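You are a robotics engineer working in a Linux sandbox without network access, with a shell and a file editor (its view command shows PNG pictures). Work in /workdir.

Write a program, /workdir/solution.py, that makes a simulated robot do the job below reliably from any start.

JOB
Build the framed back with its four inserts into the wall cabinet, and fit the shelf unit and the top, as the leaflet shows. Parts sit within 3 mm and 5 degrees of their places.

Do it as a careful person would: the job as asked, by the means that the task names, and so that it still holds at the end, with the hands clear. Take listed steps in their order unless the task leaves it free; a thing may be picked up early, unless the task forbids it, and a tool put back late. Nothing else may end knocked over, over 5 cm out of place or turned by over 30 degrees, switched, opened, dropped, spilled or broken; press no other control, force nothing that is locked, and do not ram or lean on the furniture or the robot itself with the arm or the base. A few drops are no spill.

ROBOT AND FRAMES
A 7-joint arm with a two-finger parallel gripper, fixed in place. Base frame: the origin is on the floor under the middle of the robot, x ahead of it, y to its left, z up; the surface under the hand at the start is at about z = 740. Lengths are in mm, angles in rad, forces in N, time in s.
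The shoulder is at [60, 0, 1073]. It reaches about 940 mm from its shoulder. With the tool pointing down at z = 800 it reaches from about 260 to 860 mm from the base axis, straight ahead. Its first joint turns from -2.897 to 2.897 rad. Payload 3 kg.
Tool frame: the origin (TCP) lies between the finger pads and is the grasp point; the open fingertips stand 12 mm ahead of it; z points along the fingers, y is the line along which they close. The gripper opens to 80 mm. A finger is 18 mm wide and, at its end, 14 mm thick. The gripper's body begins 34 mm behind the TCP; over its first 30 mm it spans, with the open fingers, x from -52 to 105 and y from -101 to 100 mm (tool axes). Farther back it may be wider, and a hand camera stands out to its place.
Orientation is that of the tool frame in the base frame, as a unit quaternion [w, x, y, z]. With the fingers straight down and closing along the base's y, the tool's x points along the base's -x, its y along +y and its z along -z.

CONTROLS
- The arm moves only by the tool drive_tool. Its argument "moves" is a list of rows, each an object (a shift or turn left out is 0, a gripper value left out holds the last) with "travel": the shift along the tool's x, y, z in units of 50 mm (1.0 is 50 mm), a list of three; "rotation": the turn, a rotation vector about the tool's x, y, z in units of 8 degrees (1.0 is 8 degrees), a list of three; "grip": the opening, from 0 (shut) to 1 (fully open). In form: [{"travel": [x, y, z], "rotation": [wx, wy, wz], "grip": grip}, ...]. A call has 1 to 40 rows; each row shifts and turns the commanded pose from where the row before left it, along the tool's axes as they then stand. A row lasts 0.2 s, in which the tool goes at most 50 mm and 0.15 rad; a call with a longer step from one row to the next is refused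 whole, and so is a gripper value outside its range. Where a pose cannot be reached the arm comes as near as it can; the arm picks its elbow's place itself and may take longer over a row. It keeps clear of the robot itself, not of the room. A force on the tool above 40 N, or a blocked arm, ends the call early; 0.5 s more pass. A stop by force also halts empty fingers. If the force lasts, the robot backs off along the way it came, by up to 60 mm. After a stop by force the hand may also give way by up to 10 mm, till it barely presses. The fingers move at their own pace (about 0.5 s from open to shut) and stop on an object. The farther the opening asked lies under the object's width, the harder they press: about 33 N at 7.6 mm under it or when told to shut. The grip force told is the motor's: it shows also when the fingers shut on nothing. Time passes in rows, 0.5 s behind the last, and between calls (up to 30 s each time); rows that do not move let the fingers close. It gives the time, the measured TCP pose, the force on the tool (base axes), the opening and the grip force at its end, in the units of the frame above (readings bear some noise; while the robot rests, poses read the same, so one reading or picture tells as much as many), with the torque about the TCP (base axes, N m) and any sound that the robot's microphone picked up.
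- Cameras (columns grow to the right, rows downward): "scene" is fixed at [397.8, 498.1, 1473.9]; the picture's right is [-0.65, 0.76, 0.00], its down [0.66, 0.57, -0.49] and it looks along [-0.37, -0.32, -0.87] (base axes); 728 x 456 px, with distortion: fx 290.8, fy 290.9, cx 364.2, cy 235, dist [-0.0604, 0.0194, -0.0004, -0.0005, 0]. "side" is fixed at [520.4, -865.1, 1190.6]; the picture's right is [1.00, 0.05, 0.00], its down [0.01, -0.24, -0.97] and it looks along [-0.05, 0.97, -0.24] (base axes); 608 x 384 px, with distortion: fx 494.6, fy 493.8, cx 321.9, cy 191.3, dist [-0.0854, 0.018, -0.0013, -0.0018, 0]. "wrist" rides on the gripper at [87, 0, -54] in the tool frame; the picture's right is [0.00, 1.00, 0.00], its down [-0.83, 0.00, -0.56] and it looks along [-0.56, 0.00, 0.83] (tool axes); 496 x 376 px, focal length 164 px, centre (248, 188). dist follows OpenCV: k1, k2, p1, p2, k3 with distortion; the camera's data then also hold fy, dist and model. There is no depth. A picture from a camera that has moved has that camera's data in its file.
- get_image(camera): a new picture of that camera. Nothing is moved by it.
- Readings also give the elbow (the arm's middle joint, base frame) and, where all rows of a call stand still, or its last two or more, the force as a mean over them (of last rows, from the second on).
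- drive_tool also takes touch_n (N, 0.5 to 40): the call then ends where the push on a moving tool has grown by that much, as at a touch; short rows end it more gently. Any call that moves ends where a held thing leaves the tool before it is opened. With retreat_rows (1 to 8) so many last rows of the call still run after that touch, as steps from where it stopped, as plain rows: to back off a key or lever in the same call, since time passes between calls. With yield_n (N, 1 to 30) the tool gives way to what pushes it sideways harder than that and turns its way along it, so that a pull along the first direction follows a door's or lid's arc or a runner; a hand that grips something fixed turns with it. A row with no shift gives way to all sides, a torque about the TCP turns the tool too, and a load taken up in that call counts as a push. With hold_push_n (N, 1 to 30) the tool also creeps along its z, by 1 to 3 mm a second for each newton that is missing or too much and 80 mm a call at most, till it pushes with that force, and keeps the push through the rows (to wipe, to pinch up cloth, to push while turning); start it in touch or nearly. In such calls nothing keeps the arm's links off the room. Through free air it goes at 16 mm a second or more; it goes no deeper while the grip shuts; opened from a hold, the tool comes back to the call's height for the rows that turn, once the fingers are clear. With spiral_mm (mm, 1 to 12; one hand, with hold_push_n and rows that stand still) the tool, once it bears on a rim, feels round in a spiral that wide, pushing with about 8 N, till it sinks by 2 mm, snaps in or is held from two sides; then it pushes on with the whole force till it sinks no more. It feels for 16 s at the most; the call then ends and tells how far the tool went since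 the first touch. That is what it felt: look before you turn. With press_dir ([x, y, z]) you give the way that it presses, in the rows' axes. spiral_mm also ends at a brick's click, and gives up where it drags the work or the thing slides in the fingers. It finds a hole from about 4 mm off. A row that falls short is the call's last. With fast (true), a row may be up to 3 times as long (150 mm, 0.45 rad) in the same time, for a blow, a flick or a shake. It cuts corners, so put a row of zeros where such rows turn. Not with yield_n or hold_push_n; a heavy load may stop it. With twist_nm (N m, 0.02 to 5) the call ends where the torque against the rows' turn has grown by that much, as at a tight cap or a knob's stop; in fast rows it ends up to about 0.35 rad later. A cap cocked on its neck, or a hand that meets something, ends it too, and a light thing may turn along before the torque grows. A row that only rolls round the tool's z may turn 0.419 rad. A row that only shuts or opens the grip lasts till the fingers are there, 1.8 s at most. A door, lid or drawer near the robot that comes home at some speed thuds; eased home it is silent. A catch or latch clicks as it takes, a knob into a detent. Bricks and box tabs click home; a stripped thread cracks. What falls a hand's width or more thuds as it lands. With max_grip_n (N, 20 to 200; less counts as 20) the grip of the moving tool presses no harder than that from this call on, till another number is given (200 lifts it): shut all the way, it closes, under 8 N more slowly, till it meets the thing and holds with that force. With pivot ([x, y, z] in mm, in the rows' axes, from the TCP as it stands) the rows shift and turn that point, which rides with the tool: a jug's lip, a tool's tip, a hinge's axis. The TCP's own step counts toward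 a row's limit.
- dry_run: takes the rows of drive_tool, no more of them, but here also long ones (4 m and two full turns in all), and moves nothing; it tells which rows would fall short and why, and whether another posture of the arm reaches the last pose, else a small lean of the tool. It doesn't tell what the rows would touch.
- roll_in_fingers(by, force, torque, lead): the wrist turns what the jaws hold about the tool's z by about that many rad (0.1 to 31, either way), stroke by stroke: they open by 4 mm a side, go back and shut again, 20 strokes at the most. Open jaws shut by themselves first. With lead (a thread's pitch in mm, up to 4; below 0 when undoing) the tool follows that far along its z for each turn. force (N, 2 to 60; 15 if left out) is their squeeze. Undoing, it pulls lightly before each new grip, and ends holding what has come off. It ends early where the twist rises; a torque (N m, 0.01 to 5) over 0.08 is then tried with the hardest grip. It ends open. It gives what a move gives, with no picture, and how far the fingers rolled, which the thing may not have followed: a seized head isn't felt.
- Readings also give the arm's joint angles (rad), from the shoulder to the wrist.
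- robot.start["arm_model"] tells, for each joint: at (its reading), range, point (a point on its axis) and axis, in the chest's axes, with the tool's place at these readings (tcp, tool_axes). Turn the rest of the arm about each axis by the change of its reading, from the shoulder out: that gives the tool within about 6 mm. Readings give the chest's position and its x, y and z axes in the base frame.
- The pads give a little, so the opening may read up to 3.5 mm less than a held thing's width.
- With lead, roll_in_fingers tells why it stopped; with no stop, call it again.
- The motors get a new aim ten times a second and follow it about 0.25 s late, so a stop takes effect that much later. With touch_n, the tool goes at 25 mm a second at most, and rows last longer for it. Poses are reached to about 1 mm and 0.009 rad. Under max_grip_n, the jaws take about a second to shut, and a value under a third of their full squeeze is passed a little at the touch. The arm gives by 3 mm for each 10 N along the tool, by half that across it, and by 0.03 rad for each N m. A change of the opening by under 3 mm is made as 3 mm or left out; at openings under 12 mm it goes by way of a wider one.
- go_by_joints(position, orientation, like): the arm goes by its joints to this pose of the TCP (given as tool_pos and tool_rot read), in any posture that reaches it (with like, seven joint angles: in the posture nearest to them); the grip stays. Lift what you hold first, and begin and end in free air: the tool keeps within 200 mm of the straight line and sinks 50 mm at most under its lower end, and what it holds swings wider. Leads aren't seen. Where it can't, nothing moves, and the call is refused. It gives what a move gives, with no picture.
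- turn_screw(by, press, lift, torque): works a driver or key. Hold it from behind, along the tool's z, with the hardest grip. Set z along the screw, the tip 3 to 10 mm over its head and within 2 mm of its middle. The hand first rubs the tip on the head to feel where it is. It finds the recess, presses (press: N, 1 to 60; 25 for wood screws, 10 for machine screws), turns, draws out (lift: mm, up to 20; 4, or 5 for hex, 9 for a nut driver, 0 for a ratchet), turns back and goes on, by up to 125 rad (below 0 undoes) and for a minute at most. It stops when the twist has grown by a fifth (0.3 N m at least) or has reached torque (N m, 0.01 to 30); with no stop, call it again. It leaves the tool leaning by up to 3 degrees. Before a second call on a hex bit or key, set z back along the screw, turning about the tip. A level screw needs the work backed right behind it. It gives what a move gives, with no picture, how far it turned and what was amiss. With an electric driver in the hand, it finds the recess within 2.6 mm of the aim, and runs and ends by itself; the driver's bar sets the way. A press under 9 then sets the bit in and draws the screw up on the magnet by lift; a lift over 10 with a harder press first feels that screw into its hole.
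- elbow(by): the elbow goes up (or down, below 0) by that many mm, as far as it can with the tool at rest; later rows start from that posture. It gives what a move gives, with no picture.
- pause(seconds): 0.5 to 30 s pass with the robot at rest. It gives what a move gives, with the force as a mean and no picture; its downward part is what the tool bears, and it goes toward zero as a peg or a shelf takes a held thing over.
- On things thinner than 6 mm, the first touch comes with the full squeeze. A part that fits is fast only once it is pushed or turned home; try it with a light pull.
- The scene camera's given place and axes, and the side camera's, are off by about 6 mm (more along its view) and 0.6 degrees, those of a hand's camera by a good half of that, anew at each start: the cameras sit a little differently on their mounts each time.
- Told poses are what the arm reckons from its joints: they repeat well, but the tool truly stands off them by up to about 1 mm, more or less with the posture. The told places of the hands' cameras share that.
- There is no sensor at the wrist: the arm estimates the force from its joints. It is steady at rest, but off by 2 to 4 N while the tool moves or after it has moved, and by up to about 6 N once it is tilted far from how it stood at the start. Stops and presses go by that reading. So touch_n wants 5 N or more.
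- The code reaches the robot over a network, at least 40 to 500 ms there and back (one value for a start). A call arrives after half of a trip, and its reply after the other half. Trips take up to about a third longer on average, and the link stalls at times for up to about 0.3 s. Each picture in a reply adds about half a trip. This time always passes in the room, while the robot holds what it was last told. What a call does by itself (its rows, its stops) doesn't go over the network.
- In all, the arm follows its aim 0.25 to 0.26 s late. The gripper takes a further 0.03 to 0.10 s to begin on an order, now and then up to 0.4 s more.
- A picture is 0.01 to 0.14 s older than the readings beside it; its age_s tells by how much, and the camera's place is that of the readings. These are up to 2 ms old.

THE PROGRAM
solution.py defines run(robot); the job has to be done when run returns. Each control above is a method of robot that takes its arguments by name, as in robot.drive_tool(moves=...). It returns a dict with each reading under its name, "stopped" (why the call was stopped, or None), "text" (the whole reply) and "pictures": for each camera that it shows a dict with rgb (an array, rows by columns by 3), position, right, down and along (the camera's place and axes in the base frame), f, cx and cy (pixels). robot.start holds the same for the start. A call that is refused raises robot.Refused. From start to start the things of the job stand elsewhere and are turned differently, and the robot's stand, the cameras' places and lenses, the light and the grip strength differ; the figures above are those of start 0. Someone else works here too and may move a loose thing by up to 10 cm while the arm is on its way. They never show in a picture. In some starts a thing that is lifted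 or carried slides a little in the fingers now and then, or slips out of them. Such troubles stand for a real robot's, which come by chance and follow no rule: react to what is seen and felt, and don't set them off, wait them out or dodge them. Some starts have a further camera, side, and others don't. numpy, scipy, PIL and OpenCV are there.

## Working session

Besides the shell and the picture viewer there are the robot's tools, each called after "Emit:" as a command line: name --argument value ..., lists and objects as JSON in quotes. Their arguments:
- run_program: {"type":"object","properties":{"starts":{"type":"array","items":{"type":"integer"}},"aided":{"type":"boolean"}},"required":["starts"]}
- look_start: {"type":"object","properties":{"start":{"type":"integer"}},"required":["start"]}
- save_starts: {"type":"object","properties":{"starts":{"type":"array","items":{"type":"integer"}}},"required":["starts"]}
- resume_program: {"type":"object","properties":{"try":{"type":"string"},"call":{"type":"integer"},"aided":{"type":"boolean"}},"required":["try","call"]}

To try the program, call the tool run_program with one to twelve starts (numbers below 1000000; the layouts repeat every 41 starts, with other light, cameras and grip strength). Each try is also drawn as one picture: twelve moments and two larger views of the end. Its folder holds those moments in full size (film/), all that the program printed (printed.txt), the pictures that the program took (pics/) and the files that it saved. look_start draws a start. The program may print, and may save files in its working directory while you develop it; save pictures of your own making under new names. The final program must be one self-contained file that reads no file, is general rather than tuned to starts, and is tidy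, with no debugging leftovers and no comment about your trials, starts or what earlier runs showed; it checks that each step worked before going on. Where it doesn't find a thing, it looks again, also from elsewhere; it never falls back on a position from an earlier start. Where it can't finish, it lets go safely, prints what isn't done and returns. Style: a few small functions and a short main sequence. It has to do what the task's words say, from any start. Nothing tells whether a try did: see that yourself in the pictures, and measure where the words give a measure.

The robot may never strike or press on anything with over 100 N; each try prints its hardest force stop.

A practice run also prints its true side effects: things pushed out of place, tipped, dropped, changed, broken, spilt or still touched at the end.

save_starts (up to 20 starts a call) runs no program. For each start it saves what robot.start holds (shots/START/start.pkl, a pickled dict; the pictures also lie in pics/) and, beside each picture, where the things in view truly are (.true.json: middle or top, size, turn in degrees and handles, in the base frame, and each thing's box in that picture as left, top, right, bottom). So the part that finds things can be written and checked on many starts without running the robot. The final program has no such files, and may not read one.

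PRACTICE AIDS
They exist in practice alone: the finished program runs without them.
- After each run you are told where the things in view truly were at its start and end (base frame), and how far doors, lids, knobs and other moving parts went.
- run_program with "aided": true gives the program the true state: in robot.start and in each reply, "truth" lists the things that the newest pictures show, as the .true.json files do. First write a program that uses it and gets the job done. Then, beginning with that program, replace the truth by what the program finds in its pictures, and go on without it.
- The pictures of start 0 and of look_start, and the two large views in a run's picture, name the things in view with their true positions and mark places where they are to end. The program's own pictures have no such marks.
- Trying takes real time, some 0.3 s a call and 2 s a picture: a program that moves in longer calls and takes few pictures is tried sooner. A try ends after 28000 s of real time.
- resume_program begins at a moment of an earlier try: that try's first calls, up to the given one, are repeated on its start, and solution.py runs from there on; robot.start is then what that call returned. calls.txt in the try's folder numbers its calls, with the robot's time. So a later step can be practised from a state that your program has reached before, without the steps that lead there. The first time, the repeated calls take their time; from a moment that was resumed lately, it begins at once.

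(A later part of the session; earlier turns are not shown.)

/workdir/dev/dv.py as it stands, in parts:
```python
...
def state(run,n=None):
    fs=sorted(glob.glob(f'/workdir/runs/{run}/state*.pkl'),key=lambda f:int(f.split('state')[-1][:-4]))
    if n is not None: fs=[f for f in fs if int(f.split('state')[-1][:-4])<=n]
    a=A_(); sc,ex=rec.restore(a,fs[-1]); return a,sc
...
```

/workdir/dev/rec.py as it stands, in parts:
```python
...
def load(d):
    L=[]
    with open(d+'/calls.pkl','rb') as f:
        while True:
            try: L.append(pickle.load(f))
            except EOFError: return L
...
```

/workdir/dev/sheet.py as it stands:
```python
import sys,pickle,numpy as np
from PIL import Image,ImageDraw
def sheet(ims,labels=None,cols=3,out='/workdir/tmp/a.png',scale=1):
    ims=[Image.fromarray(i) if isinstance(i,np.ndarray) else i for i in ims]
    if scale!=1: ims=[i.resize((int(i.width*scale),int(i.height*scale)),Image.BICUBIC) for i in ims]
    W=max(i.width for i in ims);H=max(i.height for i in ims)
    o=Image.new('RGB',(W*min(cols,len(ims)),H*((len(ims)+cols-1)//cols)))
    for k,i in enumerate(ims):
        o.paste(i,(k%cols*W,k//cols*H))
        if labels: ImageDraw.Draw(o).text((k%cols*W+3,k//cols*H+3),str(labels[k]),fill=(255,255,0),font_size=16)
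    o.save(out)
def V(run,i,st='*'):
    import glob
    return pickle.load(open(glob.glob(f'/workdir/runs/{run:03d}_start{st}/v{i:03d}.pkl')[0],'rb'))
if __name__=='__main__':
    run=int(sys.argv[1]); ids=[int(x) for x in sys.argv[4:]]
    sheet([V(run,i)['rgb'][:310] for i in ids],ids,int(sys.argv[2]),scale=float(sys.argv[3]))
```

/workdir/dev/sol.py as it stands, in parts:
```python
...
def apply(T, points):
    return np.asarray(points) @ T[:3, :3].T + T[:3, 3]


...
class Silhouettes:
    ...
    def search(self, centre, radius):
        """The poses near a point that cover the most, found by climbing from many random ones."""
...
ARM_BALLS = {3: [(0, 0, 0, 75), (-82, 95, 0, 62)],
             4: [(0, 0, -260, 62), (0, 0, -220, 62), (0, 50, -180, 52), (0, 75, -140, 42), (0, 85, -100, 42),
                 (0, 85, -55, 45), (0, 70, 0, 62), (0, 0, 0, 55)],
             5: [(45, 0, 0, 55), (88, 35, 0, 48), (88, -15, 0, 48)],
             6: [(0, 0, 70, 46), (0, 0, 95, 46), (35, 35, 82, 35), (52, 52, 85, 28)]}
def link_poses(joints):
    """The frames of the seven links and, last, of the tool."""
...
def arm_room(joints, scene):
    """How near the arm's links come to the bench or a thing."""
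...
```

```bash
cd /workdir/dev && cat > t100.py <<'E'
from dv import *
import re
out=[]
for run in ('031_start4','031_start5','036_start299','036_start326'):
    L=rec.load('/workdir/runs/'+run); print(run)
    for n,(name,kw,r) in enumerate(L):
        if not isinstance(r,dict): continue
        m=re.search(r'.*leant.*',r.get('text',''))
        if not m: continue
        fs=sorted(int(f.split('state')[-1][:-4]) for f in glob.glob(f'/workdir/runs/{run}/state*.pkl'))
        a,sc=state(run,n); q=np.array(r['joint angles']); F=link_poses(q)
        best=(1e9,)
        for k,balls in ARM_BALLS.items():
            for b in balls:
                c=apply(F[k],b[:3])
                for t in sc:
                    P=apply(t.pose,t.shape.points); d=norm(P-c,axis=1)-b[3]; i=d.argmin()
                    if d[i]<best[0]: best=(d[i],k,b,t.name,t.shape.points[i],P[i])
        print(' ',n,m.group(0)[4:12],m.group(0)[-5:],'room %.1f'%arm_room(q,sc),'%.1f'%best[0],best[1:4],best[4],'L4',apply(inv(F[4]),best[5]).round(),'L5',apply(inv(F[5]),best[5]).round(),'L6',apply(inv(F[6]),best[5]).round(), 'dtcp',(F[-1][:3,3]-r['tool_pos']).round(1))
E
python3 t100.py
```

```text
031_start4
  155 forearm  o 5 N room -8.9 -8.9 (4, (0, 70, 0, 62), 'carcass') [-140.     53.12  205.  ] L4 [  6. 118.  21.] L5 [  11.  -19. -118.] L6 [-100.  100.   19.] dtcp [ 0.1 -0.2 -0.2]
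  179 forearm  o 9 N room -20.3 -20.3 (4, (0, 70, 0, 62), 'carcass') [-140.     28.07  205.  ] L4 [  7. 106.  20.] L5 [   9.  -19. -106.] L6 [-131.   14.   19.] dtcp [0.2 0.3 0.3]
  284 wrist le o 7 N room 14.0 14.0 (6, (52, 52, 85, 28), 'carcass') [140.    54.   138.35] L4 [ 56. -70.  63.] L5 [ -1. -84.  70.] L6 [91. 68. 84.] dtcp [ 0.3  0.  -0.6]
  285 wrist le o 4 N room 11.6 11.8 (6, (52, 52, 85, 28), 'carcass') [140.    54.   204.01] L4 [ 66. -70.  66.] L5 [  3. -94.  70.] L6 [88. 66. 94.] dtcp [-0.   0.  -0.3]
  454 wrist le  46 N room 2.6 2.6 (4, (0, 0, 0, 55), 'carcass') [-154.     34.05  205.  ] L4 [ 49. -16.  26.] L5 [ -9. -55.  16.] L6 [-18.  97.  55.] dtcp [0.8 0.3 0.9]
  455 wrist le o 8 N room 45.1 45.2 (6, (35, 35, 82, 35), 'carcass') [-153.07   54.    205.  ] L4 [110. -27.  75.] L5 [   7. -133.   27.] L6 [ -2.  85. 133.] dtcp [-1.2  0.2 -0.2]
031_start5
  337 forearm  o 8 N room -8.7 -8.6 (4, (0, 70, 0, 62), 'carcass') [-154.    -51.66  205.  ] L4 [ 12. 120.  15.] L5 [   0.  -19. -120.] L6 [ -9. 148.  19.] dtcp [-0.2  0.2 -0. ]
036_start299
  133 wrist le  11 N room -10.0 -9.5 (5, (88, -15, 0, 48), 'carcass') [-140.    -38.62  205.  ] L4 [-98.  17.  74.] L5 [122. -15. -17.] L6 [ 31. -23.  15.] dtcp [-0.4 -0.3 -0.2]
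  134 wrist le  17 N room -9.0 -8.5 (5, (88, -15, 0, 48), 'carcass') [-140.    -38.62  205.  ] L4 [-99.  17.  75.] L5 [123. -15. -17.] L6 [ 32. -23.  15.] dtcp [-0.  -0.7  0.1]
  141 wrist le  16 N room -10.2 -9.5 (5, (88, -15, 0, 48), 'carcass') [-140.    -38.62  205.  ] L4 [-99.  16.  75.] L5 [123. -15. -16.] L6 [ 32. -21.  15.] dtcp [0.2 0.  0.4]
  147 wrist le  18 N room -10.6 -10.2 (5, (88, -15, 0, 48), 'carcass') [-140.    -38.62  205.  ] L4 [-99.  17.  72.] L5 [122. -13. -17.] L6 [ 30. -23.  13.] dtcp [-0.2  0.4  0.1]
  148 wrist le  15 N room -11.2 -10.7 (5, (88, -15, 0, 48), 'carcass') [-140.    -38.62  205.  ] L4 [-98.  16.  73.] L5 [122. -14. -16.] L6 [ 30. -22.  14.] dtcp [-0.   0.6  0.4]
  149 wrist le  18 N room -11.3 -10.8 (5, (88, -15, 0, 48), 'carcass') [-140.    -38.62  205.  ] L4 [-99.  16.  71.] L5 [121. -12. -16.] L6 [ 30. -22.  12.] dtcp [-0.5  0.7 -0.1]
  150 wrist le  17 N room -11.4 -11.1 (5, (88, -15, 0, 48), 'carcass') [-140.    -38.62  205.  ] L4 [-98.  17.  71.] L5 [121. -12. -17.] L6 [ 29. -22.  12.] dtcp [-0.2  0.1  0.1]
  151 wrist le  13 N room -11.4 -10.9 (5, (88, -15, 0, 48), 'carcass') [-140.    -38.62  205.  ] L4 [-99.  16.  72.] L5 [121. -12. -16.] L6 [ 30. -22.  12.] dtcp [-0.  -0.6 -0.3]
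  153 wrist le  11 N room -5.6 -5.2 (5, (88, -15, 0, 48), 'carcass') [-140.    -38.62  205.  ] L4 [-99.  20.  80.] L5 [125. -19. -20.] L6 [ 34. -26.  19.] dtcp [ 0.3 -0.3 -0. ]
  422 wrist le  14 N room 2.9 2.9 (4, (0, 0, 0, 55), 'carcass') [-154.     22.09  205.  ] L4 [ 20. -50.  21.] L5 [ -6. -28.  50.] L6 [-10. 106.  28.] dtcp [-1.   0.4  0.3]
036_start326
  208 wrist le  47 N room 2.2 2.2 (4, (0, 0, 0, 55), 'carcass') [-154.      8.14  205.  ] L4 [ 20. -46.  28.] L5 [ -2. -34.  46.] L6 [ 25. -98.  34.] dtcp [-0.4 -0.1  0. ]
  209 wrist le  18 N room 1.6 1.6 (4, (0, 0, 0, 55), 'carcass') [-154.      8.14  205.  ] L4 [ 21. -45.  27.] L5 [ -3. -34.  45.] L6 [ 26. -98.  34.] dtcp [ 0.   0.  -0.7]
  210 wrist le  47 N room 2.5 2.5 (4, (0, 0, 0, 55), 'carcass') [-154.     10.14  205.  ] L4 [ 22. -46.  28.] L5 [ -3. -35.  46.] L6 [ 25. -99.  35.] dtcp [0.1 0.4 0.4]
  211 wrist le o 9 N room 1.7 1.7 (4, (0, 0, 0, 55), 'carcass') [-154.     10.14  205.  ] L4 [ 22. -45.  27.] L5 [ -3. -35.  45.] L6 [ 26. -98.  35.] dtcp [ 1.2 -0.2  0.4]
  213 wrist le o 8 N room 5.7 5.7 (4, (0, 0, 0, 55), 'carcass') [-154.     10.14  205.  ] L4 [ 25. -44.  33.] L5 [ -3. -42.  44.] L6 [ 26. -97.  42.] dtcp [ 0.6 -0.7 -0.2]
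  216 wrist le  45 N room 1.2 1.2 (4, (0, 0, 0, 55), 'carcass') [-154.     10.14  205.  ] L4 [ 21. -43.  29.] L5 [ -2. -36.  43.] L6 [ 26. -97.  36.] dtcp [-0.3  0.1 -0.4]
  217 wrist le  17 N room 0.6 0.6 (4, (0, 0, 0, 55), 'carcass') [-154.     10.14  205.  ] L4 [ 21. -43.  27.] L5 [ -3. -34.  43.] L6 [ 26. -98.  34.] dtcp [ 0.4 -0.3 -0.7]
  218 wrist le  48 N room 1.7 1.7 (4, (0, 0, 0, 55), 'carcass') [-154.     10.14  205.  ] L4 [ 22. -44.  28.] L5 [ -4. -35.  44.] L6 [ 26. -99.  35.] dtcp [0.2 0.8 0.4]
  219 wrist le o 8 N room 1.7 1.7 (4, (0, 0, 0, 55), 'carcass') [-154.     10.14  205.  ] L4 [ 22. -44.  28.] L5 [ -4. -35.  44.] L6 [ 26. -99.  35.] dtcp [0.2 0.8 0.5]
  221 wrist le o 8 N room 5.0 5.0 (4, (0, 0, 0, 55), 'carcass') [-154.     10.14  205.  ] L4 [ 25. -43.  33.] L5 [ -3. -42.  43.] L6 [ 26. -98.  42.] dtcp [-0.4 -0.2 -0.4]
  224 wrist le  46 N room 0.5 0.5 (4, (0, 0, 0, 55), 'carcass') [-154.     10.14  205.  ] L4 [ 23. -41.  29.] L5 [ -4. -37.  41.] L6 [ 27. -97.  37.] dtcp [1.2 0.  0.6]
  225 wrist le  17 N room 0.0 0.0 (4, (0, 0, 0, 55), 'carcass') [-154.     12.13  205.  ] L4 [ 22. -42.  28.] L5 [ -3. -36.  42.] L6 [ 25. -97.  36.] dtcp [ 0.7 -0.4 -0.4]
  226 wrist le  46 N room 0.1 0.1 (4, (0, 0, 0, 55), 'carcass') [-154.     12.13  205.  ] L4 [ 22. -42.  28.] L5 [ -4. -35.  42.] L6 [ 25. -98.  35.] dtcp [ 0.2 -0.6 -0.4]
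  227 wrist le o 8 N room 0.1 0.1 (4, (0, 0, 0, 55), 'carcass') [-154.     12.13  205.  ] L4 [ 22. -42.  28.] L5 [ -4. -35.  42.] L6 [ 25. -98.  35.] dtcp [ 0.3 -0.6 -0.4]
  229 wrist le o 8 N room 4.7 4.8 (4, (0, 0, 0, 55), 'carcass') [-154.     12.13  205.  ] L4 [ 27. -41.  34.] L5 [ -4. -43.  41.] L6 [ 24. -98.  43.] dtcp [ 0.5 -0.5 -0.1]
  232 wrist le  28 N room 0.1 0.1 (4, (0, 0, 0, 55), 'carcass') [-154.     10.14  205.  ] L4 [ 23. -39.  31.] L5 [ -3. -39.  39.] L6 [ 26. -95.  39.] dtcp [-0.3  0.4  0. ]
  233 wrist le  17 N room -0.6 -0.6 (4, (0, 0, 0, 55), 'carcass') [-154.     10.14  205.  ] L4 [ 24. -39.  30.] L5 [ -4. -38.  39.] L6 [ 27. -96.  38.] dtcp [ 0.4  0.2 -0. ]
  234 wrist le  62 N room -1.2 -1.2 (4, (0, 0, 0, 55), 'carcass') [-154.     12.13  205.  ] L4 [ 23. -39.  29.] L5 [ -4. -36.  39.] L6 [ 26. -96.  36.] dtcp [ 1.2 -0.5 -0.1]
  235 wrist le o 6 N room -1.8 -1.7 (4, (0, 0, 0, 55), 'carcass') [-154.     10.14  205.  ] L4 [ 23. -39.  28.] L5 [ -5. -36.  39.] L6 [ 27. -97.  36.] dtcp [ 0.8 -1.3 -0.8]
  237 wrist le o 5 N room 3.9 3.9 (4, (0, 0, 0, 55), 'carcass') [-154.     12.13  205.  ] L4 [ 28. -39.  35.] L5 [ -4. -44.  39.] L6 [ 27. -96.  44.] dtcp [ 0.8 -0.5  0. ]
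  253 wrist le  37 N room -0.5 -0.5 (4, (0, 0, 0, 55), 'carcass') [-154.      8.14  205.  ] L4 [ 19. -45.  25.] L5 [ -3. -31.  45.] L6 [ 26. -98.  31.] dtcp [ 0.8 -0.3 -1.7]
  254 wrist le  37 N room -0.5 -0.5 (4, (0, 0, 0, 55), 'carcass') [-154.      8.14  205.  ] L4 [ 19. -45.  25.] L5 [ -3. -31.  45.] L6 [ 26. -98.  31.] dtcp [ 0.9 -0.3 -1.7]
  256 wrist le  36 N room -1.0 -1.0 (4, (0, 0, 0, 55), 'carcass') [-154.      6.15  205.  ] L4 [ 20. -43.  27.] L5 [ -2. -33.  43.] L6 [ 27. -96.  33.] dtcp [ 0.6 -0.6 -0.1]
  257 wrist le o 6 N room 5.2 5.2 (4, (0, 0, 0, 55), 'carcass') [-154.      6.15  205.  ] L4 [ 24. -43.  35.] L5 [ -1. -42.  43.] L6 [ 25. -96.  42.] dtcp [-0.5  0.1 -0.3]
  259 wrist le  28 N room -0.0 0.0 (4, (0, 0, 0, 55), 'carcass') [-154.      8.14  205.  ] L4 [ 17. -47.  24.] L5 [ -1. -29.  47.] L6 [ 24. -98.  29.] dtcp [ 0.3  0.1 -0.7]
  260 wrist le  25 N room -0.0 0.0 (4, (0, 0, 0, 55), 'carcass') [-154.      8.14  205.  ] L4 [ 17. -47.  24.] L5 [ -1. -29.  47.] L6 [ 24. -98.  29.] dtcp [ 0.3  0.1 -0.7]
  262 wrist le  24 N room -0.1 -0.1 (4, (0, 0, 0, 55), 'carcass') [-154.      6.15  205.  ] L4 [ 20. -44.  26.] L5 [ -2. -33.  44.] L6 [ 26. -97.  33.] dtcp [-0.3  0.5  0.1]
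  265 wrist le  27 N room -2.0 -2.0 (4, (0, 0, 0, 55), 'carcass') [-154.      6.15  205.  ] L4 [ 18. -44.  24.] L5 [ -3. -30.  44.] L6 [ 27. -97.  30.] dtcp [ 1.6 -0.5 -0.6]
  266 wrist le  27 N room -2.0 -2.0 (4, (0, 0, 0, 55), 'carcass') [-154.      6.15  205.  ] L4 [ 18. -44.  24.] L5 [ -3. -30.  44.] L6 [ 27. -97.  30.] dtcp [ 1.7 -0.4 -0.6]
  268 wrist le  26 N room -2.4 -2.4 (4, (0, 0, 0, 55), 'carcass') [-154.      6.15  205.  ] L4 [ 18. -42.  27.] L5 [ -0. -32.  42.] L6 [ 27. -94.  32.] dtcp [-0.4 -0.4 -0.2]
  271 wrist le  33 N room -2.5 -2.5 (4, (0, 0, 0, 55), 'carcass') [-154.     10.14  205.  ] L4 [ 19. -42.  25.] L5 [ -2. -31.  42.] L6 [ 28. -96.  31.] dtcp [ 1.  -0.1 -0.8]
  272 wrist le  34 N room -1.9 -1.9 (4, (0, 0, 0, 55), 'carcass') [-154.     10.14  205.  ] L4 [ 19. -43.  25.] L5 [ -2. -31.  43.] L6 [ 27. -96.  31.] dtcp [-0.2  0.5 -1. ]
  274 wrist le  34 N room -1.6 -1.6 (4, (0, 0, 0, 55), 'carcass') [-154.      8.14  205.  ] L4 [ 20. -42.  27.] L5 [ -1. -33.  42.] L6 [ 29. -94.  33.] dtcp [0.  0.3 0.2]
  277 wrist le o 9 N room -1.6 -1.6 (4, (0, 0, 0, 55), 'carcass') [-154.      6.15  205.  ] L4 [ 17. -45.  23.] L5 [ -2. -28.  45.] L6 [ 25. -97.  28.] dtcp [0.  0.1 0.4]
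  278 wrist le o 7 N room -2.2 -2.2 (4, (0, 0, 0, 55), 'carcass') [-154.      6.15  205.  ] L4 [ 16. -45.  22.] L5 [ -1. -27.  45.] L6 [ 25. -97.  27.] dtcp [-0.3 -0.5 -0.9]
  280 wrist le  11 N room -1.2 -1.2 (4, (0, 0, 0, 55), 'carcass') [-154.      6.15  205.  ] L4 [ 17. -46.  23.] L5 [ -2. -28.  46.] L6 [ 25. -98.  28.] dtcp [-0.   0.1  0.6]
  281 wrist le  10 N room 18.3 18.3 (4, (0, 0, 0, 55), 'carcass') [-154.      8.14  205.  ] L4 [ 35. -45.  46.] L5 [ -2. -58.  45.] L6 [ 24. -98.  58.] dtcp [0.1 0.  0. ]
```

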